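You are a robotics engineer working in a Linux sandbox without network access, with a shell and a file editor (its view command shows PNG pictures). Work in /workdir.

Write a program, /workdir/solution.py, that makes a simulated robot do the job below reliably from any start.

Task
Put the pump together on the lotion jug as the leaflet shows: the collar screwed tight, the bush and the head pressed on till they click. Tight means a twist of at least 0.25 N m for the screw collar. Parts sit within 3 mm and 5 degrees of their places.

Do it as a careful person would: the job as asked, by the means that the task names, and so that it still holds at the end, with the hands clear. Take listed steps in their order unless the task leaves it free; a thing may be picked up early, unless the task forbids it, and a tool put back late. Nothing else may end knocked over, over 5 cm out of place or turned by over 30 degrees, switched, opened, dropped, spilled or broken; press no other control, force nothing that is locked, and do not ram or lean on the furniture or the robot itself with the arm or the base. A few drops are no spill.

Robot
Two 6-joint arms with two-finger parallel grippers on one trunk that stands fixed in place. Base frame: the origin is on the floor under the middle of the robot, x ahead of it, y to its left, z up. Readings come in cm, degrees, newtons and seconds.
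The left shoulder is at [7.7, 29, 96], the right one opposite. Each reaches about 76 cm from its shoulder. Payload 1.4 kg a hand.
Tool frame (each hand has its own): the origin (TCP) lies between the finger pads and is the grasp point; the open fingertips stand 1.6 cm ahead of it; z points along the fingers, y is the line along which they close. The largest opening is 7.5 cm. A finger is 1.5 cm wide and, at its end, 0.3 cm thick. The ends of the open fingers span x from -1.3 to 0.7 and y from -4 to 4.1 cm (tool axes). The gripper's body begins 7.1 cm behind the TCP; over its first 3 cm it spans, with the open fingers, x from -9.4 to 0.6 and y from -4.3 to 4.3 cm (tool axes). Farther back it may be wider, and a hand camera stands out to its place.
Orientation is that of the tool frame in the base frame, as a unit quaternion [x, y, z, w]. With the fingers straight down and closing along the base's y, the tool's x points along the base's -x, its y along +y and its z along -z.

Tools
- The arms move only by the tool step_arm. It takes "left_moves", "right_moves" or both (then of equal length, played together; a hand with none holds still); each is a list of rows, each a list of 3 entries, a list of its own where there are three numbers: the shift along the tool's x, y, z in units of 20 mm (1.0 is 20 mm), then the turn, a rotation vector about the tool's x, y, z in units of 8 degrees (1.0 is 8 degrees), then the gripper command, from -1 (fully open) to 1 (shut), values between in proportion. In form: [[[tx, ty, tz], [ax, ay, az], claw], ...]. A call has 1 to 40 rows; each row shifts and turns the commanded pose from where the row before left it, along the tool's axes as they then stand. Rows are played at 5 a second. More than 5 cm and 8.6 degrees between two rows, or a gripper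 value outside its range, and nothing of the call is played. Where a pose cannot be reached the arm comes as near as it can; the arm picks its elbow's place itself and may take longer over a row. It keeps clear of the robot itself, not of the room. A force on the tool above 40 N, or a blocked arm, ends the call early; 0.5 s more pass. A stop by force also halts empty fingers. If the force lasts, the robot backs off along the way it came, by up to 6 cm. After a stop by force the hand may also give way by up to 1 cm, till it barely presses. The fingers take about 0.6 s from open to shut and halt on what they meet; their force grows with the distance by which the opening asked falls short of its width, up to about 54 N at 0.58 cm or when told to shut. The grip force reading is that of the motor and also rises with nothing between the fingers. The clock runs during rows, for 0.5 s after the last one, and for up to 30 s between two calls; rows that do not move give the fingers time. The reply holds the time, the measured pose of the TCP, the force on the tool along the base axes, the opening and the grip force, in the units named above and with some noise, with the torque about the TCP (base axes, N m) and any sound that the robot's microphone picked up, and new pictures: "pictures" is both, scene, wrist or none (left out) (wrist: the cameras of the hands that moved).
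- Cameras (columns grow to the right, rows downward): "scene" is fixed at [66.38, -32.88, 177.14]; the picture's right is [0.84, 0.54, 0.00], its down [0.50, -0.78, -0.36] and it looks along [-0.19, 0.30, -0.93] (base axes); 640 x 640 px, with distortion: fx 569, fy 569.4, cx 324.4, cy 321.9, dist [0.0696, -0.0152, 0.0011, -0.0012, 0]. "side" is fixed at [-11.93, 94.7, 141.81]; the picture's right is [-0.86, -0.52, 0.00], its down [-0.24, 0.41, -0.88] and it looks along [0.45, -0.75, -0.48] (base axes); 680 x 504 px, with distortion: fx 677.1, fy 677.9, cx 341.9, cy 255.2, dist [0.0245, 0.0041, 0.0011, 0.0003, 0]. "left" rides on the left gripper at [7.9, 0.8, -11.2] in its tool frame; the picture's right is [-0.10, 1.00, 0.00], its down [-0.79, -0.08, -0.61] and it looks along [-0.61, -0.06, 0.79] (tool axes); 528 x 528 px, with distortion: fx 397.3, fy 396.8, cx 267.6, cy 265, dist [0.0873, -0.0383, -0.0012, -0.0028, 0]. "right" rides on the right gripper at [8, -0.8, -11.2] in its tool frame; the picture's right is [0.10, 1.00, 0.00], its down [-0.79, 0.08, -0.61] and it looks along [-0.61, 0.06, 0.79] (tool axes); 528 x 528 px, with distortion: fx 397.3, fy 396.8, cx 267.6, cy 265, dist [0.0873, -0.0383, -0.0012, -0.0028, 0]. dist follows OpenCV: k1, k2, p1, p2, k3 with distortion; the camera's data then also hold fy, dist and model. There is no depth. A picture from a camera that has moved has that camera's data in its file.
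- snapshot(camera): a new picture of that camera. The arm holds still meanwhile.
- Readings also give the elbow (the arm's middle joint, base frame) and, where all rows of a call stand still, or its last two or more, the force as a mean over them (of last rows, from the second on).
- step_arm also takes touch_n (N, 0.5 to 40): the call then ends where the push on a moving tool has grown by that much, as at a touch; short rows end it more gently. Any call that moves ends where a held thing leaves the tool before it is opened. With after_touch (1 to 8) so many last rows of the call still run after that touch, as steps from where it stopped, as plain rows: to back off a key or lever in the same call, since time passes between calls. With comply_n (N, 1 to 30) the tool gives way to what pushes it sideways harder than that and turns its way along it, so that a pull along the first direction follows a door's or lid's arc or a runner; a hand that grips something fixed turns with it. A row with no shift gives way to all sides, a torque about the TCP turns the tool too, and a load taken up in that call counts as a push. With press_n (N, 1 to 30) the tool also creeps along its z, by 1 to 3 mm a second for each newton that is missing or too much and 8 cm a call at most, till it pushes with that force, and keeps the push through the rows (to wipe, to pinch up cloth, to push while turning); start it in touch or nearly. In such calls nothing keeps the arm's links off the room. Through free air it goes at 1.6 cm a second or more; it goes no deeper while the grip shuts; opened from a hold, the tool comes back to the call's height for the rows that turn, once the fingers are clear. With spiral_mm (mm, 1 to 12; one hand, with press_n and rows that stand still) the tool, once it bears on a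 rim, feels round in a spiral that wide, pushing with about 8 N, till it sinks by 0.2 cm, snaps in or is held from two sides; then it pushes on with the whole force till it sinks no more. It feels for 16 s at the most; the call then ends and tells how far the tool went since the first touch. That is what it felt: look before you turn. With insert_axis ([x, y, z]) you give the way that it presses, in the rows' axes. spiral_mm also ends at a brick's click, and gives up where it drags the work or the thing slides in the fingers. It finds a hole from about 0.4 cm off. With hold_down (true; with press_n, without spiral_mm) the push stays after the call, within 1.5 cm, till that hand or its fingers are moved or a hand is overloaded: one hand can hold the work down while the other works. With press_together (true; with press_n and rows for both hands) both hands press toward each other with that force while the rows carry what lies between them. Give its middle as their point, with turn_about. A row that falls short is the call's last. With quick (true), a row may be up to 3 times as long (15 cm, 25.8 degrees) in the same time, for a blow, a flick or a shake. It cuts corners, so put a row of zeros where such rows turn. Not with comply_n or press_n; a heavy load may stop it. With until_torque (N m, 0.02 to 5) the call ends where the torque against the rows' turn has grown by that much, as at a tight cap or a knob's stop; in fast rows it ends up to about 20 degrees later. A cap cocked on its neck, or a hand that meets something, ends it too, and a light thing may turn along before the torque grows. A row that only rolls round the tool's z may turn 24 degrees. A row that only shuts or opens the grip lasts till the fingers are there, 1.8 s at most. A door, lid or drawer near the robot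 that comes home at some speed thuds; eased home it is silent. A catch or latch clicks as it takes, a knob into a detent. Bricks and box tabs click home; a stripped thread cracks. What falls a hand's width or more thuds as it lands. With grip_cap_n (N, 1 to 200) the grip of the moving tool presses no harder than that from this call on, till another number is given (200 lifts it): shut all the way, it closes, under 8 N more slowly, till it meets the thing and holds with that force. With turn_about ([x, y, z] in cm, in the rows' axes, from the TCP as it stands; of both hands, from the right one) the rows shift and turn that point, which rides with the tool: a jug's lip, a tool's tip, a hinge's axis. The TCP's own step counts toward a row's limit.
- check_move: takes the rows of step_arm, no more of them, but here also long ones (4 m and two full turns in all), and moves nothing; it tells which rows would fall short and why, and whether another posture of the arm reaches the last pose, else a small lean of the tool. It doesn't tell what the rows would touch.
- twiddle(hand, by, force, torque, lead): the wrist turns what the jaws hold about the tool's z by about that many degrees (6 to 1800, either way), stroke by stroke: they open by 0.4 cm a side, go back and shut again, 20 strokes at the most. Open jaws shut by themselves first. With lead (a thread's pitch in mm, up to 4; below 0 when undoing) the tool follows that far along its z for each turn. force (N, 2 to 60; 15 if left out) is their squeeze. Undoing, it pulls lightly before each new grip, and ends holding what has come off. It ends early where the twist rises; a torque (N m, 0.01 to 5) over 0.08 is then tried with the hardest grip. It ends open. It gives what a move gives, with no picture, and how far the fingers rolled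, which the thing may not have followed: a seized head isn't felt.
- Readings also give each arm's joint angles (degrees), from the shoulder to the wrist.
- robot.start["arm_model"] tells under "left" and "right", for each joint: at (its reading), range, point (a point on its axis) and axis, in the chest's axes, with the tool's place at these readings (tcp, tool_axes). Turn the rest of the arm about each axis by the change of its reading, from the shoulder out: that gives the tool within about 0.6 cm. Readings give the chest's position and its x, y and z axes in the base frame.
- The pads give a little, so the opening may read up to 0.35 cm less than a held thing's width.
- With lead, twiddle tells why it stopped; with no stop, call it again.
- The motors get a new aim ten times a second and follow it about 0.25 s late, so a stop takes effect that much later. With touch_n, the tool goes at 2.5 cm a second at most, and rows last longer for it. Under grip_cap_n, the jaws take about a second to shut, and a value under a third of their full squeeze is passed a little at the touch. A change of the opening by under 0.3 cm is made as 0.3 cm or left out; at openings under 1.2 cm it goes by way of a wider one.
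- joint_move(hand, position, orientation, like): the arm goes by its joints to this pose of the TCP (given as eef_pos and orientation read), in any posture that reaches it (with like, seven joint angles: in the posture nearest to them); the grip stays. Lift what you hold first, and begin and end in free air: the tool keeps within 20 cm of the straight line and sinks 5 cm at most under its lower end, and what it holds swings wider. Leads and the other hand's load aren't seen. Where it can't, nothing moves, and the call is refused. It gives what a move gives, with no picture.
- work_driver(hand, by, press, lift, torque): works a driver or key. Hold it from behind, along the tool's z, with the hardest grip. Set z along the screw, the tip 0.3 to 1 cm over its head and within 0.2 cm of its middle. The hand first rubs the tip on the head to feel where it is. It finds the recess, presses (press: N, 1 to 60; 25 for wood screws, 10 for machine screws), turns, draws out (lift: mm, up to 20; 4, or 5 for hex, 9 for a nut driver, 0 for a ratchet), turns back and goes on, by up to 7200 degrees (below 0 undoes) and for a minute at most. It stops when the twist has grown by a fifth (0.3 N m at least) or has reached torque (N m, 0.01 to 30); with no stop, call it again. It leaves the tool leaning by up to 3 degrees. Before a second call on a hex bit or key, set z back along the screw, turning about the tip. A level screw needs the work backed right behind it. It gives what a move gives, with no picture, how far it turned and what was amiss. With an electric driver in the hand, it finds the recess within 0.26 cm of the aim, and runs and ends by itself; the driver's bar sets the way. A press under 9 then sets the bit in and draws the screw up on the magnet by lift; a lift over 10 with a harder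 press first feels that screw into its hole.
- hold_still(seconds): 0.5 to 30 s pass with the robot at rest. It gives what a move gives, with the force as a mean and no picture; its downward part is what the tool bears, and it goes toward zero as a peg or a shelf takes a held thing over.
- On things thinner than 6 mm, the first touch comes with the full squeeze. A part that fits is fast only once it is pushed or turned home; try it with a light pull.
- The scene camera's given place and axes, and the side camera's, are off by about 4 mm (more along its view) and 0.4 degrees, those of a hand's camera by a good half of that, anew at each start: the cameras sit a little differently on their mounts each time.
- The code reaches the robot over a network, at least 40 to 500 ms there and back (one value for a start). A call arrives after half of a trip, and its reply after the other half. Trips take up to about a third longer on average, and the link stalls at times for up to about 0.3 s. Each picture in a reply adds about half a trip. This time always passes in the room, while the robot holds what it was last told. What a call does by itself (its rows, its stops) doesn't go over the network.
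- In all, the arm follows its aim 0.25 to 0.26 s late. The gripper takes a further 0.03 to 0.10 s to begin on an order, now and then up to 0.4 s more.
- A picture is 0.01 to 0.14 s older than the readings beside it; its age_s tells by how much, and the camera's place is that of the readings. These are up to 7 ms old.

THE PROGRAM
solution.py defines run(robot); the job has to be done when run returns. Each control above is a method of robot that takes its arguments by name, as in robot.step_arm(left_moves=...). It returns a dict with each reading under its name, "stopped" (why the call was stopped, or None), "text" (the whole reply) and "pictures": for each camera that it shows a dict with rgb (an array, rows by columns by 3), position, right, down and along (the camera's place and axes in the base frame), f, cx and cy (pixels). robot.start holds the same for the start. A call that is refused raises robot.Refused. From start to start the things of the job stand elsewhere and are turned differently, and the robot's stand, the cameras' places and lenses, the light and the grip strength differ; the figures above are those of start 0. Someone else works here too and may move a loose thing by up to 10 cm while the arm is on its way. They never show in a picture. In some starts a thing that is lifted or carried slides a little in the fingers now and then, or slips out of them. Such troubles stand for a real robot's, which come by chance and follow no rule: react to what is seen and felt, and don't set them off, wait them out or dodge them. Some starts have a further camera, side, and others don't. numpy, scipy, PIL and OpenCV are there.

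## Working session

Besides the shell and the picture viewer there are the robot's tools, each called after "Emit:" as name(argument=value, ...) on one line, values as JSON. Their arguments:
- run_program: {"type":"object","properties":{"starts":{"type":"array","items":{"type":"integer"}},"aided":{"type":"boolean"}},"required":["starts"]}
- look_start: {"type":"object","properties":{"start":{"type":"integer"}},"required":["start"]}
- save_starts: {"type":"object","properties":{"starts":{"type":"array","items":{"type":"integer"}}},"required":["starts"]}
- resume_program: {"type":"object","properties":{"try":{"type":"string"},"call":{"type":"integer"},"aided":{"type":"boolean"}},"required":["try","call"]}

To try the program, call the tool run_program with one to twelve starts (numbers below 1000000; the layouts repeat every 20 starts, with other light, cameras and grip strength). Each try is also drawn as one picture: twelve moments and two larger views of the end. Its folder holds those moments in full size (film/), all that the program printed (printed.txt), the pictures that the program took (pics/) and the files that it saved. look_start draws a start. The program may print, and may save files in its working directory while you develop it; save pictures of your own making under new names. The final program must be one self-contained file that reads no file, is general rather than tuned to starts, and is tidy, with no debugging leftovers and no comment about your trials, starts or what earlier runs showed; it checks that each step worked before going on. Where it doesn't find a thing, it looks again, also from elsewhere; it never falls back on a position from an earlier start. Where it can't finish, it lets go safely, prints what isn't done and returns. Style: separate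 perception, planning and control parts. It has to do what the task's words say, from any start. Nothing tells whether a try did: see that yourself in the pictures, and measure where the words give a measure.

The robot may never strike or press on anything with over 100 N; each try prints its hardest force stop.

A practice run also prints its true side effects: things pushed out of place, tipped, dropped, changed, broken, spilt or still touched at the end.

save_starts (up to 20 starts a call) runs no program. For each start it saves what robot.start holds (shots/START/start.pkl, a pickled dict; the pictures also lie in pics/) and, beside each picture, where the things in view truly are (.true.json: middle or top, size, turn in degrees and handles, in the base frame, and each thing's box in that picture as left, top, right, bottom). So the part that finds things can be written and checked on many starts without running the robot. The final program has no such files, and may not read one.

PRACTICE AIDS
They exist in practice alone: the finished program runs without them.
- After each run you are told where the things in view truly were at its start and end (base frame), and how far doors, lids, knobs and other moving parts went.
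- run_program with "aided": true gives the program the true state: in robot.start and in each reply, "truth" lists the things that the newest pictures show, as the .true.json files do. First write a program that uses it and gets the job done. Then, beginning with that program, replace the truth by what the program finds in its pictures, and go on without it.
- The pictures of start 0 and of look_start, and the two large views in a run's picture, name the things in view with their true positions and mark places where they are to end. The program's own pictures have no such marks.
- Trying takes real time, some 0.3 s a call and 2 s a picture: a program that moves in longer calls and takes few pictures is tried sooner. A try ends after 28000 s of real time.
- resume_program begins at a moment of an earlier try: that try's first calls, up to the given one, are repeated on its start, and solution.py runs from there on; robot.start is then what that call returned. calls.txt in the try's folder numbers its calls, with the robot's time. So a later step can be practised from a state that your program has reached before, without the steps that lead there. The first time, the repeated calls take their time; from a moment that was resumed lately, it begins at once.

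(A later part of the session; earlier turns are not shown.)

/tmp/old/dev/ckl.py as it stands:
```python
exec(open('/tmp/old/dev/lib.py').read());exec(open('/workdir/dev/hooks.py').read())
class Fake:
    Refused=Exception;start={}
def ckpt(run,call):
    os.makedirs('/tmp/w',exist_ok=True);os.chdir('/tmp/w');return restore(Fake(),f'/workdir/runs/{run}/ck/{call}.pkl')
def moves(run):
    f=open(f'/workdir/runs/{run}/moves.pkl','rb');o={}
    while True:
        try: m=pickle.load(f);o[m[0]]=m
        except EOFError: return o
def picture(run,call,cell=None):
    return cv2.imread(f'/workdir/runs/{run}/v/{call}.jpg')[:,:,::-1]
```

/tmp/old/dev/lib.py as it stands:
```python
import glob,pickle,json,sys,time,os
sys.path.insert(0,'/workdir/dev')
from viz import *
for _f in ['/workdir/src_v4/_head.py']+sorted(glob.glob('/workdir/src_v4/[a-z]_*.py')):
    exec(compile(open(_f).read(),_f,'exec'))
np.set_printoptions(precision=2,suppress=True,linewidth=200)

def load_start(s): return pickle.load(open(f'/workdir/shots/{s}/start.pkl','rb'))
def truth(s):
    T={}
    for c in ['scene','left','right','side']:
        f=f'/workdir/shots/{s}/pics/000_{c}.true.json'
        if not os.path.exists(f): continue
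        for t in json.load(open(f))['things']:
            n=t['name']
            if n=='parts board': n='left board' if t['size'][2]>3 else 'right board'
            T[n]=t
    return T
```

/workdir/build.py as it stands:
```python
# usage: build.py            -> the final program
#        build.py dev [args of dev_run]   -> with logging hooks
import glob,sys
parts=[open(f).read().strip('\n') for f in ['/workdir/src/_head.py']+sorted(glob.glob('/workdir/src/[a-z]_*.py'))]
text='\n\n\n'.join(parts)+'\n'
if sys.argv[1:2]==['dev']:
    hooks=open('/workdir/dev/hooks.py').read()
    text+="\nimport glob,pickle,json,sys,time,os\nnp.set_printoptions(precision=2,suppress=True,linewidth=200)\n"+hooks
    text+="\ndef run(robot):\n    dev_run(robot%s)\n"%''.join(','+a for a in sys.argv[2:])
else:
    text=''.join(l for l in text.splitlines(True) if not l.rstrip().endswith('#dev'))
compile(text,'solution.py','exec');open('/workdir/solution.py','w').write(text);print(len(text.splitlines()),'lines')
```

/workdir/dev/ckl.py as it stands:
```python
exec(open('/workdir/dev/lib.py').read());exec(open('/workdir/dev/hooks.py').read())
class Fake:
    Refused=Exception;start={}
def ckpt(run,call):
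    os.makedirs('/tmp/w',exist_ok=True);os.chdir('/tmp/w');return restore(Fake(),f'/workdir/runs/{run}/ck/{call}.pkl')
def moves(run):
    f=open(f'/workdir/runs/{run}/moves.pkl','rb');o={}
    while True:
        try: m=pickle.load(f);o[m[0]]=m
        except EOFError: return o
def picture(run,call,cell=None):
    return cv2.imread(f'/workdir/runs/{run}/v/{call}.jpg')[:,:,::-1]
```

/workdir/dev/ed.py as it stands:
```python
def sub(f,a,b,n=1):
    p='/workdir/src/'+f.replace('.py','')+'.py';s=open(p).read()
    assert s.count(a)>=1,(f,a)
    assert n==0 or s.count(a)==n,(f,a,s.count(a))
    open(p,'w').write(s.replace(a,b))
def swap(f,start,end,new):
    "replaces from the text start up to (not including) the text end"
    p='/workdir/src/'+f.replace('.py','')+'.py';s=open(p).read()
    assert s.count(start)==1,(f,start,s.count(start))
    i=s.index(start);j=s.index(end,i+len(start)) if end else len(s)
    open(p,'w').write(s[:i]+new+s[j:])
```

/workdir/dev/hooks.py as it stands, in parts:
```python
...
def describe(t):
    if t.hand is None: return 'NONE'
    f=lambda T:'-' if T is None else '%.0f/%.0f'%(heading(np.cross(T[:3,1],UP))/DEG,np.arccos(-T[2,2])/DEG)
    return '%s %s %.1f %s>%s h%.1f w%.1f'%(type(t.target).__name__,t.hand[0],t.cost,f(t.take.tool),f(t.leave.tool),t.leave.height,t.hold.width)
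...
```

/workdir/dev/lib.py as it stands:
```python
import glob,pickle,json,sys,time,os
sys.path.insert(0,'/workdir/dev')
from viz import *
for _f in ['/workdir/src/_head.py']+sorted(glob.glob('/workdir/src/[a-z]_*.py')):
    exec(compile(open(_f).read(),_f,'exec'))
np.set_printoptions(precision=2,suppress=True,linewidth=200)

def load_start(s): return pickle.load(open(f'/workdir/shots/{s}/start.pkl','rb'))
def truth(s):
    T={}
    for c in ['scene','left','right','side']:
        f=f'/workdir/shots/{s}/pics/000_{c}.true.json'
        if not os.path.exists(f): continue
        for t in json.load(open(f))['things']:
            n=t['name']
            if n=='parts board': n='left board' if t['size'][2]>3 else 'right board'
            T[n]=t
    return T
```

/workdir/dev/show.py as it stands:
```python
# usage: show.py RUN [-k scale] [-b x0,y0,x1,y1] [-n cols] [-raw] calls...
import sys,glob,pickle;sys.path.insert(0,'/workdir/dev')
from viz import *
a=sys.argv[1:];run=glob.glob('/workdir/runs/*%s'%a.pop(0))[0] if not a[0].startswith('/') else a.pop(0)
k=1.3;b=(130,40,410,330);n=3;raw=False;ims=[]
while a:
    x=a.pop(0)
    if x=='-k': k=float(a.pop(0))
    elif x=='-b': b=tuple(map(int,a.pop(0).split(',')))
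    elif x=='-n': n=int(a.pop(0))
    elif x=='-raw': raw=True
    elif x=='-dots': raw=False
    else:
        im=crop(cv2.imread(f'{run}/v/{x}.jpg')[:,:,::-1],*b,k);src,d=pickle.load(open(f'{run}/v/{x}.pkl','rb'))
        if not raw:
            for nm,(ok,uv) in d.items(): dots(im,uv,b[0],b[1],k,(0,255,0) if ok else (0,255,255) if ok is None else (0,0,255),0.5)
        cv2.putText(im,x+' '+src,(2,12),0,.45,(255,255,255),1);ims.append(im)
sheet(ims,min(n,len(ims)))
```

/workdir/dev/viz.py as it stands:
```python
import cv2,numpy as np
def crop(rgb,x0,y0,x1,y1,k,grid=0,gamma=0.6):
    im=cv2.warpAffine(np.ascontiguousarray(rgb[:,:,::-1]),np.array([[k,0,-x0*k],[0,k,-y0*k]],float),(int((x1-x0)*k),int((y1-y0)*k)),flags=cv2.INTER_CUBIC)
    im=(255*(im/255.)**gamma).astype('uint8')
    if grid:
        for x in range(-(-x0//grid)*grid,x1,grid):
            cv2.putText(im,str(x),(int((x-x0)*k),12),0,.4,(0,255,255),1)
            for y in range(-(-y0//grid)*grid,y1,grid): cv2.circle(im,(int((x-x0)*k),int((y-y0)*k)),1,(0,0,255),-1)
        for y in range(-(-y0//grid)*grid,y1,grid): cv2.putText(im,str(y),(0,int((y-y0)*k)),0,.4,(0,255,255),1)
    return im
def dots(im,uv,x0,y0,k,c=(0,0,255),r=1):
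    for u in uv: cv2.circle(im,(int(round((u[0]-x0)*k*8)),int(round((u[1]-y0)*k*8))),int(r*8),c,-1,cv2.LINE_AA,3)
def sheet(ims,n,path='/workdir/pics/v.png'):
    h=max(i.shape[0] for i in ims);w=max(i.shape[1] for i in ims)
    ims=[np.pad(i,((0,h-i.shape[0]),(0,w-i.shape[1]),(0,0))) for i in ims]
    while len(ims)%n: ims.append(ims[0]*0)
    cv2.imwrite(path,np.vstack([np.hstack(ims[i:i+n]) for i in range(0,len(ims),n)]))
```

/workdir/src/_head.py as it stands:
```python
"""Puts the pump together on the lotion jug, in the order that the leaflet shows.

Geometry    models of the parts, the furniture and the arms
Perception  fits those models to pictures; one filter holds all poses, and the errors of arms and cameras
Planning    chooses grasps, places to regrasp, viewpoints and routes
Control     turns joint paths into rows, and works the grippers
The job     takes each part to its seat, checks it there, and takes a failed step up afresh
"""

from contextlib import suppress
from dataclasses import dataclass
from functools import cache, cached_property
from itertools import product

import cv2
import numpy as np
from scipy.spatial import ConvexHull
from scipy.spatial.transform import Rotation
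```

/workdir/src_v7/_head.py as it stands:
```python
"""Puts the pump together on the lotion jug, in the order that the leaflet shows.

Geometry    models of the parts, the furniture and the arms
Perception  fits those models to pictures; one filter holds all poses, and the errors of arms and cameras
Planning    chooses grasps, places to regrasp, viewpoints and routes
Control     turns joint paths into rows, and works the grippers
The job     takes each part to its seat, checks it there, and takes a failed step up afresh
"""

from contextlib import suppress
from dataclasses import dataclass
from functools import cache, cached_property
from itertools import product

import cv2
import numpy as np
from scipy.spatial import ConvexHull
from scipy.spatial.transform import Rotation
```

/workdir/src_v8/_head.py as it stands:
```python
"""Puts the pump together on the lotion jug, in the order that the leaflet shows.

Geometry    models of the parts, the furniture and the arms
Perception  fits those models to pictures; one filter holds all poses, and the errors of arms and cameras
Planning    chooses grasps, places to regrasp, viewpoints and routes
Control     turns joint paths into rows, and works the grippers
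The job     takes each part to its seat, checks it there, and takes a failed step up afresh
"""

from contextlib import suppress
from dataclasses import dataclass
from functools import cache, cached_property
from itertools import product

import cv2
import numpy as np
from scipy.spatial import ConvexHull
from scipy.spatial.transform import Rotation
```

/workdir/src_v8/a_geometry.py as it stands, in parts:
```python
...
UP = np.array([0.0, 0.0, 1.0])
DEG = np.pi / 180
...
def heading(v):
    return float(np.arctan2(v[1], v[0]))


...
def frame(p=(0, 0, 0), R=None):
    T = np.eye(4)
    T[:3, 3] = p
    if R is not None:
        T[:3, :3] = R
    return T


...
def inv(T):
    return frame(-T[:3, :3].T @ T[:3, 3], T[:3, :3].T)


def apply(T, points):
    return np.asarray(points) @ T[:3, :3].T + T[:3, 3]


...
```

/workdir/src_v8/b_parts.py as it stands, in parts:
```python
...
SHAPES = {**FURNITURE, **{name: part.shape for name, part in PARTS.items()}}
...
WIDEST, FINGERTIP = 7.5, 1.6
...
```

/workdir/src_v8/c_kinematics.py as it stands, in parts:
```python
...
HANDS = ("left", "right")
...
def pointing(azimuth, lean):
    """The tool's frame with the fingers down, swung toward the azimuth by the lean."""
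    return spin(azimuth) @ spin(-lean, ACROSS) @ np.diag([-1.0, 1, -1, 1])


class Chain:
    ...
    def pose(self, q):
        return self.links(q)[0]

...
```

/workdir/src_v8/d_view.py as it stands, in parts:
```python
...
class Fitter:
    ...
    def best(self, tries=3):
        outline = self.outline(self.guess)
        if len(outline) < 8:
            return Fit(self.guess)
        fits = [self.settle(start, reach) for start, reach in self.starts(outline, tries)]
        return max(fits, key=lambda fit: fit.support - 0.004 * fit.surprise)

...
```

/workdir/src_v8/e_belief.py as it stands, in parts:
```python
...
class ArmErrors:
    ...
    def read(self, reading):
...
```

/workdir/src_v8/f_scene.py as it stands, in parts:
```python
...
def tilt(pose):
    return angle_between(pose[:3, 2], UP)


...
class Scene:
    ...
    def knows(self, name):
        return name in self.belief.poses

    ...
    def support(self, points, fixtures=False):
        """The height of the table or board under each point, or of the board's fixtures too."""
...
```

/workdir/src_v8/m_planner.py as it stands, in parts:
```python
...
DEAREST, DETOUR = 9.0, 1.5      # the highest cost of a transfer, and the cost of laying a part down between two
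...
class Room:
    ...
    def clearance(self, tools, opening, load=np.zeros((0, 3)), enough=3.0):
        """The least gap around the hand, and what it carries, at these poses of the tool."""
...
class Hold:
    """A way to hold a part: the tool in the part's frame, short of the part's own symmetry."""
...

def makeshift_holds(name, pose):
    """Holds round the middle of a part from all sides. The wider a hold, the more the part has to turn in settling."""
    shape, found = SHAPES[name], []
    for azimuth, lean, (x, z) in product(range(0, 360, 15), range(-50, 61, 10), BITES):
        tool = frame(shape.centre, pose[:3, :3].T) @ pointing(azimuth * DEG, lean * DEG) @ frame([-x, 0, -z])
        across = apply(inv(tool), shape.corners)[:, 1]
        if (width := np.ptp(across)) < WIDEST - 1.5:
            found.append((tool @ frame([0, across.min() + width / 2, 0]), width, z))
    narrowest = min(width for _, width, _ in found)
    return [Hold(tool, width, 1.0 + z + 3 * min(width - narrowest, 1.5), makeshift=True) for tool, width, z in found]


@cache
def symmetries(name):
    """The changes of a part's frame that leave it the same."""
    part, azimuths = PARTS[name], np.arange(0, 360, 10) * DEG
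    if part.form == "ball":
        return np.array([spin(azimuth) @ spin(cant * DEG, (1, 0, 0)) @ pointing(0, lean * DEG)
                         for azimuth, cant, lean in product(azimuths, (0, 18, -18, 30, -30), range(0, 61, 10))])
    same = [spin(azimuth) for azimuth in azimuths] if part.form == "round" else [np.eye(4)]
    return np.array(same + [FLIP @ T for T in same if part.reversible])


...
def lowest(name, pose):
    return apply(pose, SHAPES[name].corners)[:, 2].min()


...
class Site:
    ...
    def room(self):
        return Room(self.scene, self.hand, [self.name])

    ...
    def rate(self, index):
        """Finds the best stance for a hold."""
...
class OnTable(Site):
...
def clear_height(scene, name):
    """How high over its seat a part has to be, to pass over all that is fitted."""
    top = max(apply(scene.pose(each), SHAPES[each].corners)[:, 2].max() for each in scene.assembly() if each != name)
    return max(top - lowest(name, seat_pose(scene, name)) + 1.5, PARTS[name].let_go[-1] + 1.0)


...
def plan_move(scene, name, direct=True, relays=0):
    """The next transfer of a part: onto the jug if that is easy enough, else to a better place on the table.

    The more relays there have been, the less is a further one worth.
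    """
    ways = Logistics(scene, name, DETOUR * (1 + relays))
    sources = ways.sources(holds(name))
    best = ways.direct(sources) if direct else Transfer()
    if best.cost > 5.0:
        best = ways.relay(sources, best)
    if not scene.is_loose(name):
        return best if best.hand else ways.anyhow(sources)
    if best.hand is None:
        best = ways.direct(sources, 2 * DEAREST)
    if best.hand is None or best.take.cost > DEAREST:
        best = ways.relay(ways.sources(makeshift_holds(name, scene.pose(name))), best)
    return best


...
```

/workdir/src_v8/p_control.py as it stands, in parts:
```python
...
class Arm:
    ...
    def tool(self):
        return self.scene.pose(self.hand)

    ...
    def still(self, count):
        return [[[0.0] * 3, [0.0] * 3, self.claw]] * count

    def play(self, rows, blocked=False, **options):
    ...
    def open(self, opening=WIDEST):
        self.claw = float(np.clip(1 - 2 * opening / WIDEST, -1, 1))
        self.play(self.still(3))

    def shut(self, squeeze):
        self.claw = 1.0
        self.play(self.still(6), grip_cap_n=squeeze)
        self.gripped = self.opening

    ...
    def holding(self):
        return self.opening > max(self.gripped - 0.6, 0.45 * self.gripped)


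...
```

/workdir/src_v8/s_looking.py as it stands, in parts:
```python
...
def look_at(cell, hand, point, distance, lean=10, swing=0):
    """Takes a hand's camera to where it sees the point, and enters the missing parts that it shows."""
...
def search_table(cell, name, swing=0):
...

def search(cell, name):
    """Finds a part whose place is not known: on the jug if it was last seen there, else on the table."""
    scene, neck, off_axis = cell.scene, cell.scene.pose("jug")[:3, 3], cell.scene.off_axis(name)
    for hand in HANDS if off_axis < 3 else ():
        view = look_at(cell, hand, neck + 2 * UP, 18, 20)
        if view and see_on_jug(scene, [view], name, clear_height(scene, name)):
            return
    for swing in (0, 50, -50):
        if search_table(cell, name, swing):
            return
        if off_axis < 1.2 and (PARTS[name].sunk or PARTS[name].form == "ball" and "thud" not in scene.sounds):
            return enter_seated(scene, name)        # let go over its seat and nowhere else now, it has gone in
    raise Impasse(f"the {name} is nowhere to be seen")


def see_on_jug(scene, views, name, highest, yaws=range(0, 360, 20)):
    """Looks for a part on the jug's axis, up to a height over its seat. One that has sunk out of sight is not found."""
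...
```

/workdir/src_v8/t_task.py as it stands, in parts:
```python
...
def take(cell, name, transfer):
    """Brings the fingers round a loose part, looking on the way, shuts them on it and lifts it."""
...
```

```bash
cd /workdir && ls shots | head -50 | tr '\n' ' '; python - <<'E'
import json,glob
for s in (11,):
    for f in sorted(glob.glob(f'/workdir/shots/{s}/**/*scene*.true.json',recursive=True))[:1]:
        t=json.load(open(f));t=t['things'] if isinstance(t,dict) else t
        for x in t:
            if 'clip' in json.dumps(x): print(x)
E
python dev/show.py 039_start291 -n 3 -k 1.5 -b 130,60,410,340 $(ls runs/039_start291/v | grep jpg | sed 's/.jpg//' | sort -n | awk '$1>417 && $1<436' | tr '\n' ' '); sed -n '/^\[417\] clip/,/^\[436\]/p' runs/039_start291/log.txt | cut -c1-200
```

```text
0 1 10 100 101 102 103 104 105 106 107 108 109 11 110 111 112 113 114 115 116 117 118 119 12 13 14 15 16 17 18 19 2 3 4 5 6 7 8 9 {'name': 'lock clip', 'centre': [66.5, -34.4, 75.3], 'size': [2.6, 3.3, 2.0], 'yaw': -7.0, 'tilt': 31, 'foot_top_z': [73.5, 77.1], 'box': [329, 142, 345, 159]}
[417] clip OnTable r 12.9 41/54>-46/54 h0.0 w2.6
[417] CHECKPOINT before take clip 417 real 760 cpu 106
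[421]   look right right board 0.80/5/243, leaflet 0.62/4/296, clip 0.53/10/237, clip 0.62/4/265
[423]   look right right board 0.81/5/190, leaflet 0.64/3/258, clip 0.42/5/247, clip 0.56/4/271
[425]   look right right board 0.64/3/132, leaflet 0.62/5/225, clip 0.22/7/236, clip 0.61/5/287
[426] grasp error [-0.09  0.18  0.16 -0.04  0.36  0.09]
[427] opening 0.00 2.56
[427] SETBACK clip the fingers did not shut on the clip
[431] clip OnTable r 8.1 15/40>-25/40 h0.0 w3.5
[431] CHECKPOINT before take clip 431 real 782 cpu 115
[434]   look right right board 0.88/1/154, leaflet 0.56/0/72, leaflet 0.72/4/72, clip? 0.10/1/209, clip? 0.27/10/218
[434]   found clip [ 69.28 -34.45  75.29] tilt 90 support 0.82
[434] SETBACK clip the clip does not lie as it seemed to
[436] clip OnTable r 29.6 -6/42>-61/42 h0.3 w2.6
```

View /workdir/pics/v.png

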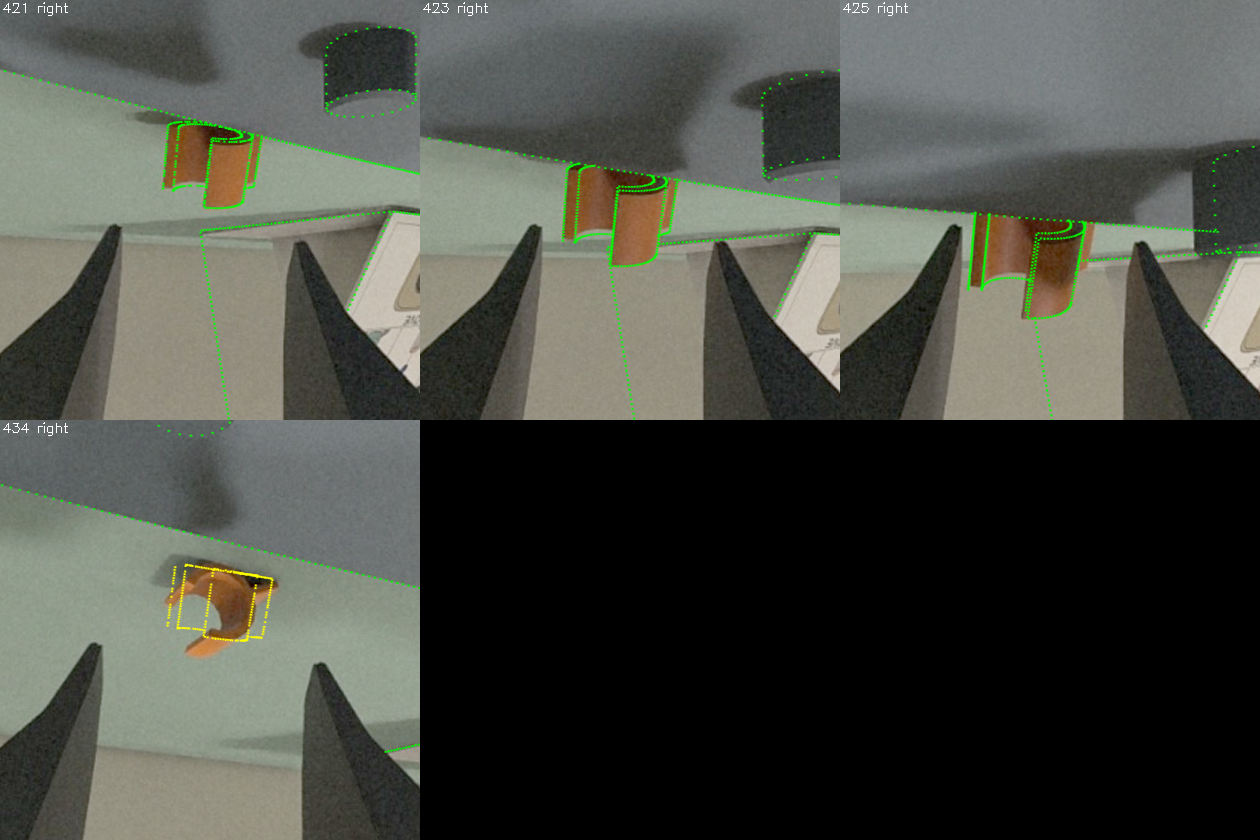

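```bash
cd /workdir && cat > /tmp/e1.py <<'E'
exec(open('/workdir/dev/ed.py').read())
sub('p_control','''        self.play(self.still(3))

    def shut''','''        self.play(self.still(3), blocked=True)

    def shut''')
sub('p_control','''        self.play(self.still(6), grip_cap_n=squeeze)''','''        self.play(self.still(6), blocked=True, grip_cap_n=squeeze)''')
sub('p_control','''        return self.opening > max(self.gripped - 0.6, 0.45 * self.gripped)''','''        return self.claw == 1.0 and self.opening > max(self.gripped - 0.6, 0.45 * self.gripped)''')
sub('s_looking','''    """Finds a part whose place is not known: on the jug if it was last seen there, else on the table."""
    scene, neck, off_axis = cell.scene, cell.scene.pose("jug")[:3, 3], cell.scene.off_axis(name)
    for hand in HANDS if off_axis < 3 else ():
        view = look_at(cell, hand, neck + 2 * UP, 18, 20)
        if view and see_on_jug(scene, [view], name, clear_height(scene, name)):
            return
    for swing in (0, 50, -50):
        if search_table(cell, name, swing):
            return
''','''    """Finds a part whose place is not known. If it was last seen over the jug, it is first looked for there."""
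    scene, off_axis = cell.scene, cell.scene.off_axis(name)
    if off_axis < 3 and search_jug(cell, name):
        return
    for swing in (0, 50, -50):
        if search_table(cell, name, swing) or search_jug(cell, name):
            return
''')
sub('s_looking','''def search(cell, name):''','''def search_jug(cell, name):
    scene = cell.scene
    for hand in HANDS:
        with suppress(Setback):
            view = look_at(cell, hand, scene.pose("jug")[:3, 3] + 2 * UP, 18, 20)
            if view and (scene.knows(name) or see_on_jug(scene, [view], name, clear_height(scene, name))):
                return True
    return False


def search(cell, name):''')
E
cat dev/ed.py; python /tmp/e1.py; cat src/g_finder.py
```

```text
def sub(f,a,b,n=1):
    p='/workdir/src/'+f.replace('.py','')+'.py';s=open(p).read()
    assert s.count(a)>=1,(f,a)
    assert n==0 or s.count(a)==n,(f,a,s.count(a))
    open(p,'w').write(s.replace(a,b))
def swap(f,start,end,new):
    "replaces from the text start up to (not including) the text end"
    p='/workdir/src/'+f.replace('.py','')+'.py';s=open(p).read()
    assert s.count(start)==1,(f,start,s.count(start))
    i=s.index(start);j=s.index(end,i+len(start)) if end else len(s)
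    open(p,'w').write(s[:i]+new+s[j:])
# ======================================================================================
# Perception 4: finding things whose place is not known
# ======================================================================================

def line_score(relief, pixels, normals, weights, blur):
    """How well outlines (rows of pixels) lie on the picture's lines, from 0 to 1."""
    nearness = relief.near_line(blur)
    spots = np.clip(pixels + 0.5, 0, np.array(nearness.shape[:0:-1]) - 1).astype(np.int32)
    return nearness[direction_bin(normals), spots[..., 1], spots[..., 0]] @ (weights / weights.sum() / 255)


def find_furniture(view, name, height, xs, ys):
    """Searches a range of the table for a thing that stands about square to the robot."""
    back, ranked = inv(view.pose), []
    middle = np.array([np.mean(xs), np.mean(ys), TABLE + height])
    shifts = table_grid(xs, ys, 0.7, height).reshape(-1, 3) - middle
    for yaw in np.arange(-21, 22, 3) * DEG:
        pose = back @ frame(middle) @ spin(yaw)
        outline = Outline(view.picture, SHAPES[name], pose, most=120)
        if len(outline) > 20:
            pixels = view.picture.project(apply(pose, outline.points) + (shifts @ back[:3, :3].T)[:, None])
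            scores = line_score(view.picture.edges, pixels, outline.seen_at(pose)[1], outline.weights, 2)
            ranked += [(-scores[k], *(middle + shifts[k]), yaw) for k in np.argsort(-scores)[:8]]
    found = []
    for _, *place, yaw in distinct(np.array(sorted(ranked)), [0, 1, 1, 0, 12], 1.5, 4):
        guess = back @ frame(place) @ spin(yaw)
        doubt = restated(spread((0.6, 0.6, 0.02), (0.02, 0.02, 2.5)), guess) + spread((0, 0, 0.6), 0)
        fit = view.fit(name, guess, doubt)
        if (fit.support > 0.5 and fit.share_seen > 0.3
                and (name not in PAINTED or view.colour_shares(name, fit.pose)[0] > 0.4)):
            found.append((fit, frame(place) @ spin(yaw)))
    if found:
        fit, pose = max(found, key=lambda each: each[0].support)
        view.belief.put(name, pose, spread((3, 3, 0.01), (0.01, 0.01, 5)))
        view.take_in(name, fit)
    return bool(found)


def find_workplace(view):
    """Finds the jug, then its holder, the leaflet and the boards, unless they still stand where they stood."""
    scene = view.scene

    def unknown(name):
        return not scene.knows(name) or view.measure(name) is False

    if unknown("jug") and not find_furniture(view, "jug", NECK_HEIGHT, (30, 62), (-22, 22)) and not scene.knows("jug"):
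        return False
    x, y = scene.pose("jug")[:2, 3]
    for name, height, xs, ys in (("holder", 0, (-1.5, 1.5), (-1.5, 1.5)), ("leaflet", 0, (27, 45), (-18, 18)),
                                 ("left board", BOARD_THICKNESS, (-14, 16), (16, 44)),
                                 ("right board", BOARD_THICKNESS, (-14, 16), (-44, -16))):
        if unknown(name):
            find_furniture(view, name, height, np.add(xs, x), np.add(ys, y))
    return all(map(scene.knows, FURNITURE))


def likely_spots(view, name):
    """Points just over the table where the picture has a patch of a part's colour, the most promising first."""
    cell, radius = 0.3, min(SHAPES[name].radius, 3.0)
    grid = table_grid((view.scene.front_edge(), 90), (-62, 62), cell, 1.5)
    free = view.sees(grid[::2, ::2], [name])[1].astype(np.uint8)
    free = cv2.erode(free, np.ones((2, 2))).repeat(2, 0).repeat(2, 1)[:grid.shape[0], :grid.shape[1]]
    likeness = view.likeness(name, view.picture.project(apply(inv(view.pose), grid)))
    score = (cv2.GaussianBlur(likeness * free, (0, 0), 0.55 * radius / cell)
             - 1.3 * cv2.GaussianBlur(likeness, (0, 0), 1.8 * radius / cell))
    peaks = (score > 0.03) & (score == cv2.dilate(score, np.ones((7, 7))))
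    return list(distinct(grid[peaks][np.argsort(-score[peaks])], 1, radius + 0.5, 6 if radius < 1.5 else 3))


def resting_poses(name):
    """The ways in which a part can lie on a level surface, with its middle over the origin."""
    part = PARTS[name]
    for down in part.rests:
        pose = frame(R=rot_between(down, -UP)) @ frame(-part.shape.centre)
        pose[2, 3] -= apply(pose, part.shape.corners)[:, 2].min()
        alike = part.form == "ball" or part.form == "round" and down in (UPRIGHT, UPSIDE_DOWN)
        for yaw in np.linspace(0, 2 * np.pi, 1 if alike else 12 + int(3 * part.shape.radius), endpoint=False):
            yield spin(yaw) @ pose


def guesses_at(view, name, spot):
    """Resting poses near a spot, each with how well it suits the picture's colours and lines."""
    shape, picture, back, eye = SHAPES[name], view.picture, inv(view.pose), view.pose[:3, 3]
    reach, floor = 0.5 * shape.radius + 0.2, float(view.scene.support(spot))
    shifts = np.array([(x, y, 0) for x, y in product(np.linspace(-reach, reach, 11), repeat=2)])
    moves = (shifts @ back[:3, :3].T)[:, None]
    blur = 2 if reach / 5 * picture.focal[0] / size(spot - eye) < 3 else 4
    for rest in resting_poses(name):
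        middle = eye + (spot - eye) * (floor + apply(rest, shape.centre)[2] - eye[2]) / (spot[2] - eye[2])
        pose = frame([*middle[:2], floor]) @ rest
        regions = [points[::len(points) // 50 + 1] for points in silhouette(shape, back @ pose)]
        if not all(map(len, regions)):
            continue
        inside, around = (view.likeness(name, picture.project(points + moves)).mean(1) for points in regions)
        if (inside - around).max() > 0.15 and len(outline := Outline(picture, shape, back @ pose, most=70)) > 10:
            pixels = picture.project(apply(back @ pose, outline.points) + moves)
            lines = line_score(view.relief(name), pixels, outline.seen_at(back @ pose)[1], outline.weights, blur)
            score = lines + inside - around
            yield score.max(), frame(shifts[score.argmax()]) @ pose


def ways_to_lie(view, name, pose):
    """A guessed pose moved along the line of sight onto what is under it, level or propped up, with its doubts."""
    points, sight = apply(pose, SHAPES[name].skin[:, 0]), view.pose[:3, 3] - pose[:3, 3]
    floors = np.unique(view.scene.support(points, fixtures=True))

    def resting_at(floor):
        return frame(sight / sight[2] * (floor - points[:, 2].min())) @ pose

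    for floor in floors[:3]:
        yield resting_at(floor), level_doubts(name, pose, 0.4, 8), 0.06
    if not view.scene.lies_level(name, pose) or PARTS[name].form == "keyed" and tilt(pose) > 0.01:
        yield resting_at(floors[0] + 0.3), doubts(name, 0.4, 8, rolled=True), 0.0


def as_before(scene, name, pose):
    """The clip looks the same upside down. Where it has fallen over, it is taken to have turned as little as can be."""
    before = scene.last_pose(name)
    turned = name == "clip" and before is not None and tilt(pose) > 45 * DEG and pose[:3, 2] @ before[:3, 2] < 0
    return pose @ FLIP if turned else pose


def sightings(view, name):
    """The fits of a loose part that a picture bears out, each with its worth, its guess and that guess's doubts."""
    spots = [spot for spot in likely_spots(view, name) if size(spot - view.pose[:3, 3]) < FARTHEST]
    guesses = sorted((guess for spot in spots for guess in guesses_at(view, name, spot)), key=lambda guess: -guess[0])
    for pose, slack, bonus in [way for score, pose in guesses[:6] if score > 0.8 * guesses[0][0]
                               for way in ways_to_lie(view, name, as_before(view.scene, name, pose))]:
        guess = inv(view.pose) @ pose
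        covariance = restated(slack + doubts(name, 0.15, 0.7), guess)
        fit = view.fit(name, guess, covariance)
        if fit.support < 0.35:
            continue
        fit = view.fit(name, fit.pose, covariance / 4)
        inside, around = view.colour_shares(name, fit.pose)
        strain = gap(guess, fit.pose) @ np.linalg.pinv(covariance) @ gap(guess, fit.pose)
        points = apply(view.pose @ fit.pose, SHAPES[name].skin[:, 0])
        sunk = np.mean(view.scene.support(points, fixtures=True) > points[:, 2] + 0.3)
        if (fit.support > (0.45 if shiny(name) else 0.62) and inside > max(0.3, (3.5 if shiny(name) else 1.8) * around)
                and strain < 18 and fit.count > 14 and fit.share_seen > 0.7 and fit.share_framed > 0.85):
            yield fit.support + 0.7 * (inside - around) - 0.004 * strain - sunk + bonus, fit, pose, slack


def find_part(view, name, beat=0.0):
    """Searches a picture for a loose part, and enters it in the scene if a fit beats the support given."""
    better = [sighting for sighting in sightings(view, name) if sighting[1].support > beat]
    _, fit, pose, slack = max(better, key=lambda sighting: sighting[0], default=[None] * 4)
    if fit is not None:
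        view.belief.put(name, pose, slack + level_doubts(name, pose, 2.0, 30))
        view.take_in(name, fit)
        view.measure(name)
    return fit is not None


def shows_at(view, name, point):
    """Whether a small part's colour shows in a level opening of its own size."""
    disc = SHAPES[name].skin[:, 0] * [0.8, 0.8, 0]
    pixels, seen = view.sees(point + disc + 0.05 * UP, [name])
    log("  shows", name, seen.mean(), view.likeness(name, pixels).mean())  #dev
    return seen.mean() > 0.5 and view.likeness(name, pixels[seen]).mean() > 0.12


def find_on_jug(views, name, poses):
    """Enters a part as resting on the jug, at the one of the poses that the pictures best bear out, if any."""
    belief, slack = views[0].belief, doubts(name, (0.15, 0.15, 0.25), (3, 3, 8), rolled=True)

    def worth(view, pose):
        guess = inv(view.pose) @ pose
        fit = view.fit(name, guess, restated(slack, guess))
        return min(fit.count / 80, 1) * (fit.support - 0.4 if view.bears_out(name, fit) else -0.15)

    scores = [sum(worth(view, pose) for view in views) for pose in poses]
    if max(scores) > 0.04:
        belief.put(name, inv(belief.pose("jug")) @ poses[np.argmax(scores)], slack, "jug")
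        for view in views:
            view.measure(name)
    return max(scores) > 0.04
```

```bash
cd /workdir && cat > /tmp/t1.py <<'E'
exec(open('/workdir/dev/ckl.py').read())
for run,ck in (('045_start351',426),('044_start331',418),('034_start271',400),('039_start291',417),('031_start251',465),('031_start251',443)):
    try: s=ckpt(run,ck).scene
    except Exception as e: print(run,e);continue
    P=s.pose('clip');t=plan_move(s,'clip')
    loc=inv(t.take.tool)@P
    print(run,'tilt %.0f'%(tilt(P)/DEG),'x',P[:3,0],'z',P[:3,2],describe(t),t.hold.makeshift,'take',round(t.take.cost,1),'hold',round(t.hold.cost,1))
    print('   clip in tool: at',loc[:3,3],'front',loc[:3,0],'up',loc[:3,2],'tips z',apply(t.take.tool,[0,0,1.6])[2])
E
OMP_NUM_THREADS=1 python /tmp/t1.py
```

```text
045_start351 tilt 31 x [ 0.2  -0.97  0.17] z [0.46 0.24 0.86] OnTable r 7.8 15/40>-44/41 h0.0 w3.5 True take 0.8 hold 3.5
   clip in tool: at [ 0.1  -0.67  1.03] front [-0.06 -0.98 -0.17] up [-0.94  0.11 -0.33] tips z 75.1820482924698
044_start331 tilt 32 x [ 0.02 -0.97  0.25] z [0.48 0.23 0.85] OnTable r 8.2 15/40>-33/42 h0.0 w3.6 True take 1.2 hold 3.7
   clip in tool: at [ 0.16 -0.57  0.9 ] front [ 0.01 -0.94 -0.34] up [-0.94  0.1  -0.31] tips z 75.08421360824599
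034_start271 tilt 29 x [ 0.02 -0.97  0.25] z [0.43 0.23 0.87] OnTable r 8.2 15/40>-33/40 h0.0 w3.6 True take 1.0 hold 3.9
   clip in tool: at [ 0.16 -0.57  0.9 ] front [ 0.02 -0.94 -0.34] up [-0.93  0.11 -0.36] tips z 75.09466861623936
039_start291 tilt 27 x [-0.   -0.97  0.23] z [0.39 0.21 0.89] OnTable r 12.9 41/54>-46/54 h0.0 w2.6 False take 7.1 hold 1.9
   clip in tool: at [0.35 0.   1.18] front [ 0.12 -0.71 -0.7 ] up [-0.98  0.   -0.17] tips z 75.57650816779176
031_start251 tilt 24 x [-0.01 -0.97  0.23] z [0.35 0.21 0.91] OnTable r 9.9 30/50>-37/50 h0.0 w3.3 True take 2.9 hold 3.4
   clip in tool: at [ 0.25 -0.41  0.76] front [ 0.14 -0.84 -0.52] up [-0.96  0.01 -0.27] tips z 75.17438945951895
031_start251 tilt 24 x [-0.01 -0.98  0.22] z [0.35 0.2  0.92] OnTable r 9.2 15/40>-32/40 h0.0 w3.6 True take 1.6 hold 4.3
   clip in tool: at [ 0.2  -0.56  0.9 ] front [ 0.06 -0.94 -0.34] up [-0.89  0.1  -0.45] tips z 75.01549543530956
```

```bash
cd /workdir && cat > /tmp/t1.py <<'E'
exec(open('/workdir/dev/ckl.py').read())
for run,ck in (('045_start351',426),('044_start331',418),('039_start291',417)):
    s=ckpt(run,ck).scene
    P=s.pose('clip');print(run,P[:3,3],'support',s.support(P[:3,3]),'lowest',lowest('clip',P),'board edge',apply(inv(s.pose('right board')),P[:3,3]))
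    hs=makeshift_holds('clip',P);site=OnTable(s,'right',"clip",P,hs)
    rows=[]
    for i in np.where(np.isfinite(site.costs))[0]:
        r=site.costs[i];site.rate(i);st=site.stances[i];loc=inv(st.tool)@P
        rows.append((st.cost+hs[i].cost,r,st.cost-r,hs[i].cost,hs[i].width,heading(np.cross(st.tool[:3,1],UP))/DEG,np.arccos(-st.tool[2,2])/DEG,*loc[:3,3],site.room.clearance(st.tool,st.opening,enough=1)))
    print(np.array(sorted(rows))[:22].round(2))
E
OMP_NUM_THREADS=1 python /tmp/t1.py
```

```text
045_start351 [ 66.83 -35.55  75.55] support 74.0 lowest 74.07584372126637 board edge [14.03 -3.23  0.75]
[[  4.33   0.59   0.2    3.54   3.54  15.    40.     0.1   -0.67   1.03   0.29]
 [  4.71   0.45   0.32   3.94   3.68  -0.    40.    -0.04  -0.68   1.15   0.24]
 [  5.28   0.45   0.38   4.45   3.85 -15.    50.    -0.15  -0.52   1.32   0.22]
 [  5.45   0.6    1.61   3.24   3.54  15.    40.    -0.05  -0.67   0.73   0.13]
 [  5.51   0.48   0.58   4.45   3.85 -15.    40.    -0.18  -0.52   1.27   0.2 ]
 [  6.12   0.45   1.52   4.15   3.85 -15.    50.    -0.3   -0.52   1.02   0.14]
 [  6.59   0.48   1.96   4.15   3.85 -15.    40.    -0.33  -0.52   0.97   0.05]
 [  7.21   0.5    2.95   3.75   3.85 -15.    40.    -0.43  -0.52   0.57  -0.  ]
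 [  7.39   0.63   3.91   2.84   3.54  15.    40.    -0.15  -0.67   0.33  -0.05]
 [  7.44   0.49   3.41   3.54   3.54  15.    50.     0.08  -0.67   1.04  -0.02]
 [  7.73   0.71   4.1    2.92   3.44  30.    50.     0.05  -0.55   0.59  -0.03]
 [  7.75   0.7    3.83   3.22   3.44  30.    50.     0.2   -0.55   0.89  -0.02]
 [  8.14   0.84   4.16   3.14   3.41 -45.    50.    -0.34  -0.13   1.54  -0.06]
 [  8.31   0.49   4.58   3.24   3.54  15.    50.    -0.07  -0.67   0.74  -0.08]
 [  8.48   0.72   5.24   2.52   3.44  30.    50.    -0.05  -0.55   0.19  -0.09]
 [  8.68   1.45   4.01   3.22   3.44  30.    40.     0.25  -0.55   0.91  -0.06]
 [  8.82   1.47   4.42   2.92   3.44  30.    40.     0.1   -0.55   0.61  -0.05]
 [  8.87   0.54   4.16   4.18   3.76 -30.    50.    -0.26  -0.34   1.44  -0.06]
 [  8.9    0.73   3.99   4.18   3.76 -30.    40.    -0.3   -0.34   1.37  -0.05]
 [  8.98   0.46   4.88   3.64   3.68  -0.    40.    -0.19  -0.68   0.85  -0.1 ]
 [  8.98   0.45   4.78   3.75   3.85 -15.    50.    -0.4   -0.52   0.62  -0.1 ]
 [  9.12   1.99   3.99   3.14   3.41 -45.    40.    -0.4   -0.13   1.45  -0.06]]
044_start331 [ 66.54 -35.7   75.52] support 74.0 lowest 74.03086227567312 board edge [13.94 -3.2   0.72]
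[[  4.86   0.63   0.57   3.65   3.58  15.    40.     0.16  -0.57   0.9    0.2 ]
 [  5.23   0.65   1.23   3.35   3.58  15.    40.     0.01  -0.57   0.6    0.18]
 [  5.38   0.5    0.57   4.31   3.8  -15.    40.    -0.12  -0.63   1.14   0.2 ]
 [  5.43   0.47   1.02   3.94   3.67  -0.    40.     0.02  -0.67   1.02   0.14]
 [  5.62   0.45   0.87   4.31   3.8  -15.    50.    -0.12  -0.63   1.18   0.16]
 [  5.94   0.45   1.49   4.01   3.8  -15.    50.    -0.27  -0.63   0.88   0.08]
 [  6.02   0.72   2.23   3.07   3.38  30.    50.     0.23  -0.42   0.77   0.07]
 [  6.21   0.5    1.7    4.01   3.8  -15.    40.    -0.27  -0.63   0.84   0.12]
 [  7.55   0.49   3.41   3.65   3.58  15.    50.     0.12  -0.57   0.9   -0.02]
 [  7.79   0.69   4.16   2.95   3.58  15.    40.    -0.09  -0.57   0.2   -0.06]
 [  8.04   0.52   3.91   3.61   3.8  -15.    40.    -0.37  -0.63   0.44  -0.05]
 [  8.42   0.49   4.58   3.35   3.58  15.    50.    -0.03  -0.57   0.6   -0.08]
 [  8.72   1.62   4.03   3.07   3.38  30.    40.     0.29  -0.42   0.79  -0.03]
 [  8.78   0.73   5.29   2.77   3.38  30.    50.     0.08  -0.42   0.47  -0.1 ]
 [  8.79   1.65   4.38   2.77   3.38  30.    40.     0.14  -0.42   0.49  -0.05]
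 [  9.69   0.74   6.58   2.37   3.38  30.    50.    -0.02  -0.42   0.07  -0.18]
 [  9.91   1.73   5.81   2.37   3.38  30.    40.     0.04  -0.42   0.09  -0.12]
 [ 10.03   0.5    6.58   2.95   3.58  15.    50.    -0.13  -0.57   0.2   -0.18]
 [ 10.65   0.45   6.59   3.61   3.8  -15.    50.    -0.37  -0.63   0.48  -0.18]
 [ 10.68   0.47   6.57   3.64   3.67  -0.    40.    -0.13  -0.67   0.72  -0.18]
 [ 10.9    0.86   6.06   3.99   3.69 -45.    50.    -0.33  -0.27   1.43  -0.16]
 [ 11.03   2.06   6.06   2.91   3.33  45.    50.     0.33  -0.24   0.65  -0.16]]
039_start291 [ 66.77 -35.78  75.54] support 74.0 lowest 74.11072379536007 board edge [13.87 -3.23  0.73]
[[  5.06   0.62   0.38   4.07   3.58  15.    40.     0.18  -0.57   0.9    0.22]
 [  5.1    0.46   0.38   4.26   3.64  -0.    40.     0.04  -0.68   1.02   0.22]
 [  5.56   0.49   0.42   4.66   3.78 -15.    40.    -0.1   -0.63   1.14   0.22]
 [  5.95   0.44   0.85   4.66   3.78 -15.    50.    -0.1   -0.63   1.18   0.16]
 [  6.03   0.63   1.64   3.77   3.58  15.    40.     0.03  -0.57   0.6    0.13]
 [  6.14   0.49   1.58   4.07   3.58  15.    50.     0.14  -0.57   0.9    0.08]
 [  6.44   0.44   1.64   4.36   3.78 -15.    50.    -0.25  -0.63   0.88   0.07]
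 [  6.92   0.49   2.66   3.77   3.58  15.    50.    -0.01  -0.57   0.6    0.02]
 [  6.95   0.72   2.93   3.3    3.33  30.    50.     0.25  -0.41   0.76   0.03]
 [  7.19   0.49   2.34   4.36   3.78 -15.    40.    -0.25  -0.63   0.84   0.06]
 [  7.62   0.66   3.59   3.37   3.58  15.    40.    -0.07  -0.57   0.2   -0.01]
 [  8.32   0.51   3.85   3.96   3.78 -15.    40.    -0.35  -0.63   0.44  -0.02]
 [  8.44   0.72   4.72   3.     3.33  30.    50.     0.1   -0.41   0.46  -0.07]
 [  8.82   0.5    4.95   3.37   3.58  15.    50.    -0.11  -0.57   0.2   -0.1 ]
 [  9.31   0.47   4.88   3.96   3.64  -0.    40.    -0.11  -0.68   0.72  -0.1 ]
 [  9.36   0.74   6.02   2.6    3.33  30.    50.     0.    -0.41   0.06  -0.13]
 [  9.38   0.44   4.98   3.96   3.78 -15.    50.    -0.35  -0.63   0.48  -0.1 ]
 [  9.66   1.56   4.79   3.3    3.33  30.    40.     0.32  -0.41   0.79  -0.07]
 [  9.75   1.59   5.16   3.     3.33  30.    40.     0.17  -0.41   0.49  -0.09]
 [ 10.47   2.     5.46   3.01   3.23  45.    50.     0.35  -0.22   0.65  -0.13]
 [ 10.6    0.85   5.45   4.3    3.66 -45.    50.    -0.31  -0.27   1.43  -0.13]
 [ 10.86   0.54   5.45   4.87   3.85 -30.    50.    -0.21  -0.47   1.32  -0.13]]
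```

```bash
cd /workdir && cat > /tmp/e2.py <<'E'
exec(open('/workdir/dev/ed.py').read())
swap('m_planner','def makeshift_holds','@cache\ndef symmetries','''def makeshift_holds(name, pose):
    """Holds round the middle of a part from all sides.

    The wider a hold, the more the part has to turn in settling; the shallower, the sooner it is squeezed out.
    """
    shape, found = SHAPES[name], []
    for azimuth, lean, x, z in product(range(0, 360, 15), range(-50, 61, 10), (-0.2, 0.2, 0.6), (0, 0.4, 0.8, 1.15)):
        tool = frame(shape.centre, pose[:3, :3].T) @ pointing(azimuth * DEG, lean * DEG) @ frame([-x, 0, -z])
        across = apply(inv(tool), shape.corners)[:, 1]
        if (width := np.ptp(across)) < WIDEST - 1.5:
            found.append((tool @ frame([0, across.min() + width / 2, 0]), width, 1.0 + 2.5 * z ** 2 + x ** 2))
    narrowest = min(width for _, width, _ in found)
    return [Hold(tool, width, cost + 3 * min(width - narrowest, 1.5), makeshift=True) for tool, width, cost in found]


''')
E
python /tmp/e2.py; sed -i 's/\[:22\]/[:8]/' /tmp/t1.py; echo "    t0=time.time();t=plan_move(s,'clip');print(describe(t),t.hold.makeshift,(inv(t.take.tool)@P)[:3,3],time.time()-t0)" >> /tmp/t1.py; OMP_NUM_THREADS=1 python /tmp/t1.py
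```

```text
045_start351 [ 66.83 -35.55  75.55] support 74.0 lowest 74.07584372126637 board edge [14.03 -3.23  0.75]
[[  4.54   0.82   0.57   3.15   3.54  15.    40.     0.55  -0.67   0.28   0.2 ]
 [  4.76   0.61   0.09   4.06   3.85 -15.    40.     0.27  -0.52   0.52   0.34]
 [  4.9    0.57   0.94   3.39   3.76 -30.    50.     0.19  -0.34   0.29   0.15]
 [  5.07   0.64   0.39   4.03   3.54  15.    40.     0.15  -0.67   0.68   0.22]
 [  5.09   0.74   0.     4.35   3.54  15.    40.     0.55  -0.67   0.68   0.5 ]
 [  5.09   0.73   1.85   2.51   3.44  30.    50.     0.25  -0.55   0.14   0.1 ]
 [  5.17   0.56   0.82   3.79   3.76 -30.    50.     0.19  -0.34   0.69   0.17]
 [  5.36   0.54   1.08   3.74   3.85 -15.    40.    -0.13  -0.52   0.52   0.13]]
OnTable r 8.0 15/40>-44/41 h0.0 w3.5 True [ 0.55 -0.67  0.28] 8.496468305587769
044_start331 [ 66.54 -35.7   75.52] support 74.0 lowest 74.03086227567312 board edge [13.94 -3.2   0.72]
[[  4.7    0.65   0.12   3.92   3.8  -15.    40.     0.33  -0.63   0.39   0.32]
 [  5.24   0.7    0.4    4.14   3.58  15.    40.     0.21  -0.57   0.55   0.22]
 [  5.29   0.82   0.01   4.46   3.58  15.    40.     0.61  -0.57   0.55   0.41]
 [  5.42   2.15   0.59   2.68   3.38  30.    40.     0.74  -0.42   0.04   0.19]
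 [  5.45   0.57   1.29   3.6    3.8  -15.    40.    -0.07  -0.63   0.39   0.11]
 [  5.53   0.91   1.36   3.26   3.58  15.    40.     0.61  -0.57   0.15   0.1 ]
 [  5.71   0.59   0.     5.12   3.8  -15.    40.     0.33  -0.63   0.79   0.51]
 [  5.76   0.76   2.65   2.36   3.38  30.    50.     0.28  -0.42   0.02   0.02]]
OnTable r 8.5 -15/40>-43/42 h0.0 w3.8 True [ 0.33 -0.63  0.39] 8.980291366577148
039_start291 [ 66.77 -35.78  75.54] support 74.0 lowest 74.11072379536007 board edge [13.87 -3.23  0.73]
[[  4.72   0.79   1.41   2.51   3.33  30.    50.     0.7   -0.41  -0.39   0.1 ]
 [  4.98   0.63   0.08   4.27   3.78 -15.    40.     0.35  -0.63   0.39   0.35]
 [  5.23   0.88   0.68   3.68   3.58  15.    40.     0.63  -0.57   0.15   0.18]
 [  5.37   0.75   0.51   4.11   3.33  30.    50.     0.7   -0.41   0.41   0.2 ]
 [  5.58   0.55   1.08   3.95   3.78 -15.    40.    -0.05  -0.63   0.39   0.13]
 [  5.58   0.75   2.24   2.59   3.33  30.    50.     0.3   -0.41   0.01   0.07]
 [  5.6    2.08   0.6    2.91   3.33  30.    40.     0.77  -0.41   0.04   0.33]
 [  5.66   0.68   0.42   4.56   3.58  15.    40.     0.23  -0.57   0.55   0.22]]
OnTable r 12.9 41/54>-46/54 h0.0 w2.6 False [0.35 0.   1.18] 2.472601890563965
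```

```bash
cd /workdir && python - <<'E'
exec(open('/workdir/dev/ed.py').read())
sub('m_planner','if best.hand is None or best.take.cost > DEAREST:','if best.hand is None or best.take.cost > 6.0:')
E
python build.py dev "ck='045_start351:426:clip:clip,039_start291:417:clip:clip,034_start271:400:clip:clip'"
```

```text
2971 lines
```

Emit:
resume_program(try="045_start351", call=426)

```text
start 351: the program ran to its end; ended at 1057 s after 55 calls; force stops 0; side effects: none; picture: runs/046_start351/film.png
truly, at the start (base frame, cm): neck gasket middle [47.3, 19.1, 75.7], turned -85.0 degrees; pump barrel middle [64.9, 14.9, 76.4], turned -143.0 degrees; steel ball middle [53.7, 12.7, 74.7], turned 162.0 degrees; pump spring middle [37.5, 32.3, 75.2], turned -74.0 degrees; pump piston middle [43.7, 32.2, 78.3], turned 109.0 degrees; blue ball middle [62.8, -39.5, 75.4], turned 171.0 degrees; lock clip middle [66.5, -34.4, 75.3], turned -7.0 degrees; guide bush middle [41.8, -17.9, 75.3], turned -86.0 degrees; screw collar middle [38.5, -39.6, 75.7], turned -4.0 degrees; pump head middle [53.1, -37.2, 76.2], turned 19.0 degrees; lotion jug middle [52.5, -3.0, 80.9], turned -90.0 degrees; jug holder middle [52.5, -3.0, 75.5], turned -90.0 degrees; parts board middle [52.5, -32.0, 75.0], turned -90.0 degrees; parts board middle [53.7, 26.6, 76.1], turned -85.0 degrees
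truly, at the end (base frame, cm): neck gasket middle [52.5, -2.9, 86.7], turned -50.0 degrees; pump barrel middle [52.5, -3.0, 82.1], turned -5.0 degrees; steel ball middle [52.5, -3.0, 81.2], turned -60.0 degrees; pump spring middle [52.4, -2.9, 83.4], turned 2.0 degrees; pump piston middle [52.4, -2.9, 89.1], turned 98.0 degrees; blue ball middle [52.5, -2.9, 91.8], turned -145.0 degrees; lock clip middle [53.3, -2.9, 90.2], turned -92.0 degrees; guide bush middle [52.5, -3.0, 88.3], turned -141.0 degrees; screw collar middle [52.5, -3.0, 86.3], turned 156.0 degrees; pump head middle [53.1, -37.2, 76.2], turned 19.0 degrees; parts board middle [52.5, -32.0, 75.0], turned -90.0 degrees; parts board middle [53.7, 26.6, 76.1], turned -85.0 degrees
clip: the clip does not lie as it seemed to
```

```bash
cd /workdir; grep -vE "look |CHECKPOINT" runs/046_start351/log.txt | cut -c1-200; python dev/show.py 046_start351 -n 3 -k 1.5 -b 130,60,410,340 $(ls runs/046_start351/v | grep jpg | sed 's/.jpg//' | sort -n | head -6 | tr '\n' ' ')
```

```text
[426] clip OnTable r 8.0 15/40>-44/41 h0.0 w3.5
[435] grasp error [ 0.08  0.12  0.13  0.05 -0.08  0.47]
[436] opening 3.38 3.54
[438] clip OnTable r 4.3 ->-38/40 h0.3 w3.5
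[446] clip OnTable r 13.7 45/50>-34/50 h0.0 w3.1
[449]   found clip [ 43.85 -24.06  75.77] tilt 0 support 0.77
[449] SETBACK clip the clip does not lie as it seemed to
[451] clip OnJug r 2.0 68/40>27/40 h0.1 w2.6
[459] grasp error [ 0.09  0.    0.13 -0.06 -0.33 -0.18]
[460] opening 2.48 2.56
[462] clip OnJug r 0.2 ->31/39 h0.1 w2.6
[470] miss [-0.06  0.05  0.  ] turn 0.44 height 0.08
[471] down 0 [-0.01 -0.15  0.  ] 1.71 probe 1.80 lean 0.23
[473] down at 0.03 for 0.15
[477]   on jug clip True ['0.88/192 0.88/194', '0.77/266 0.77/266']
[477] rests clip height 0.02 miss [-0.11 -0.01  0.  ] turn 0.65
[481] END DONE real 572 cpu 26 sim 1057.00
```

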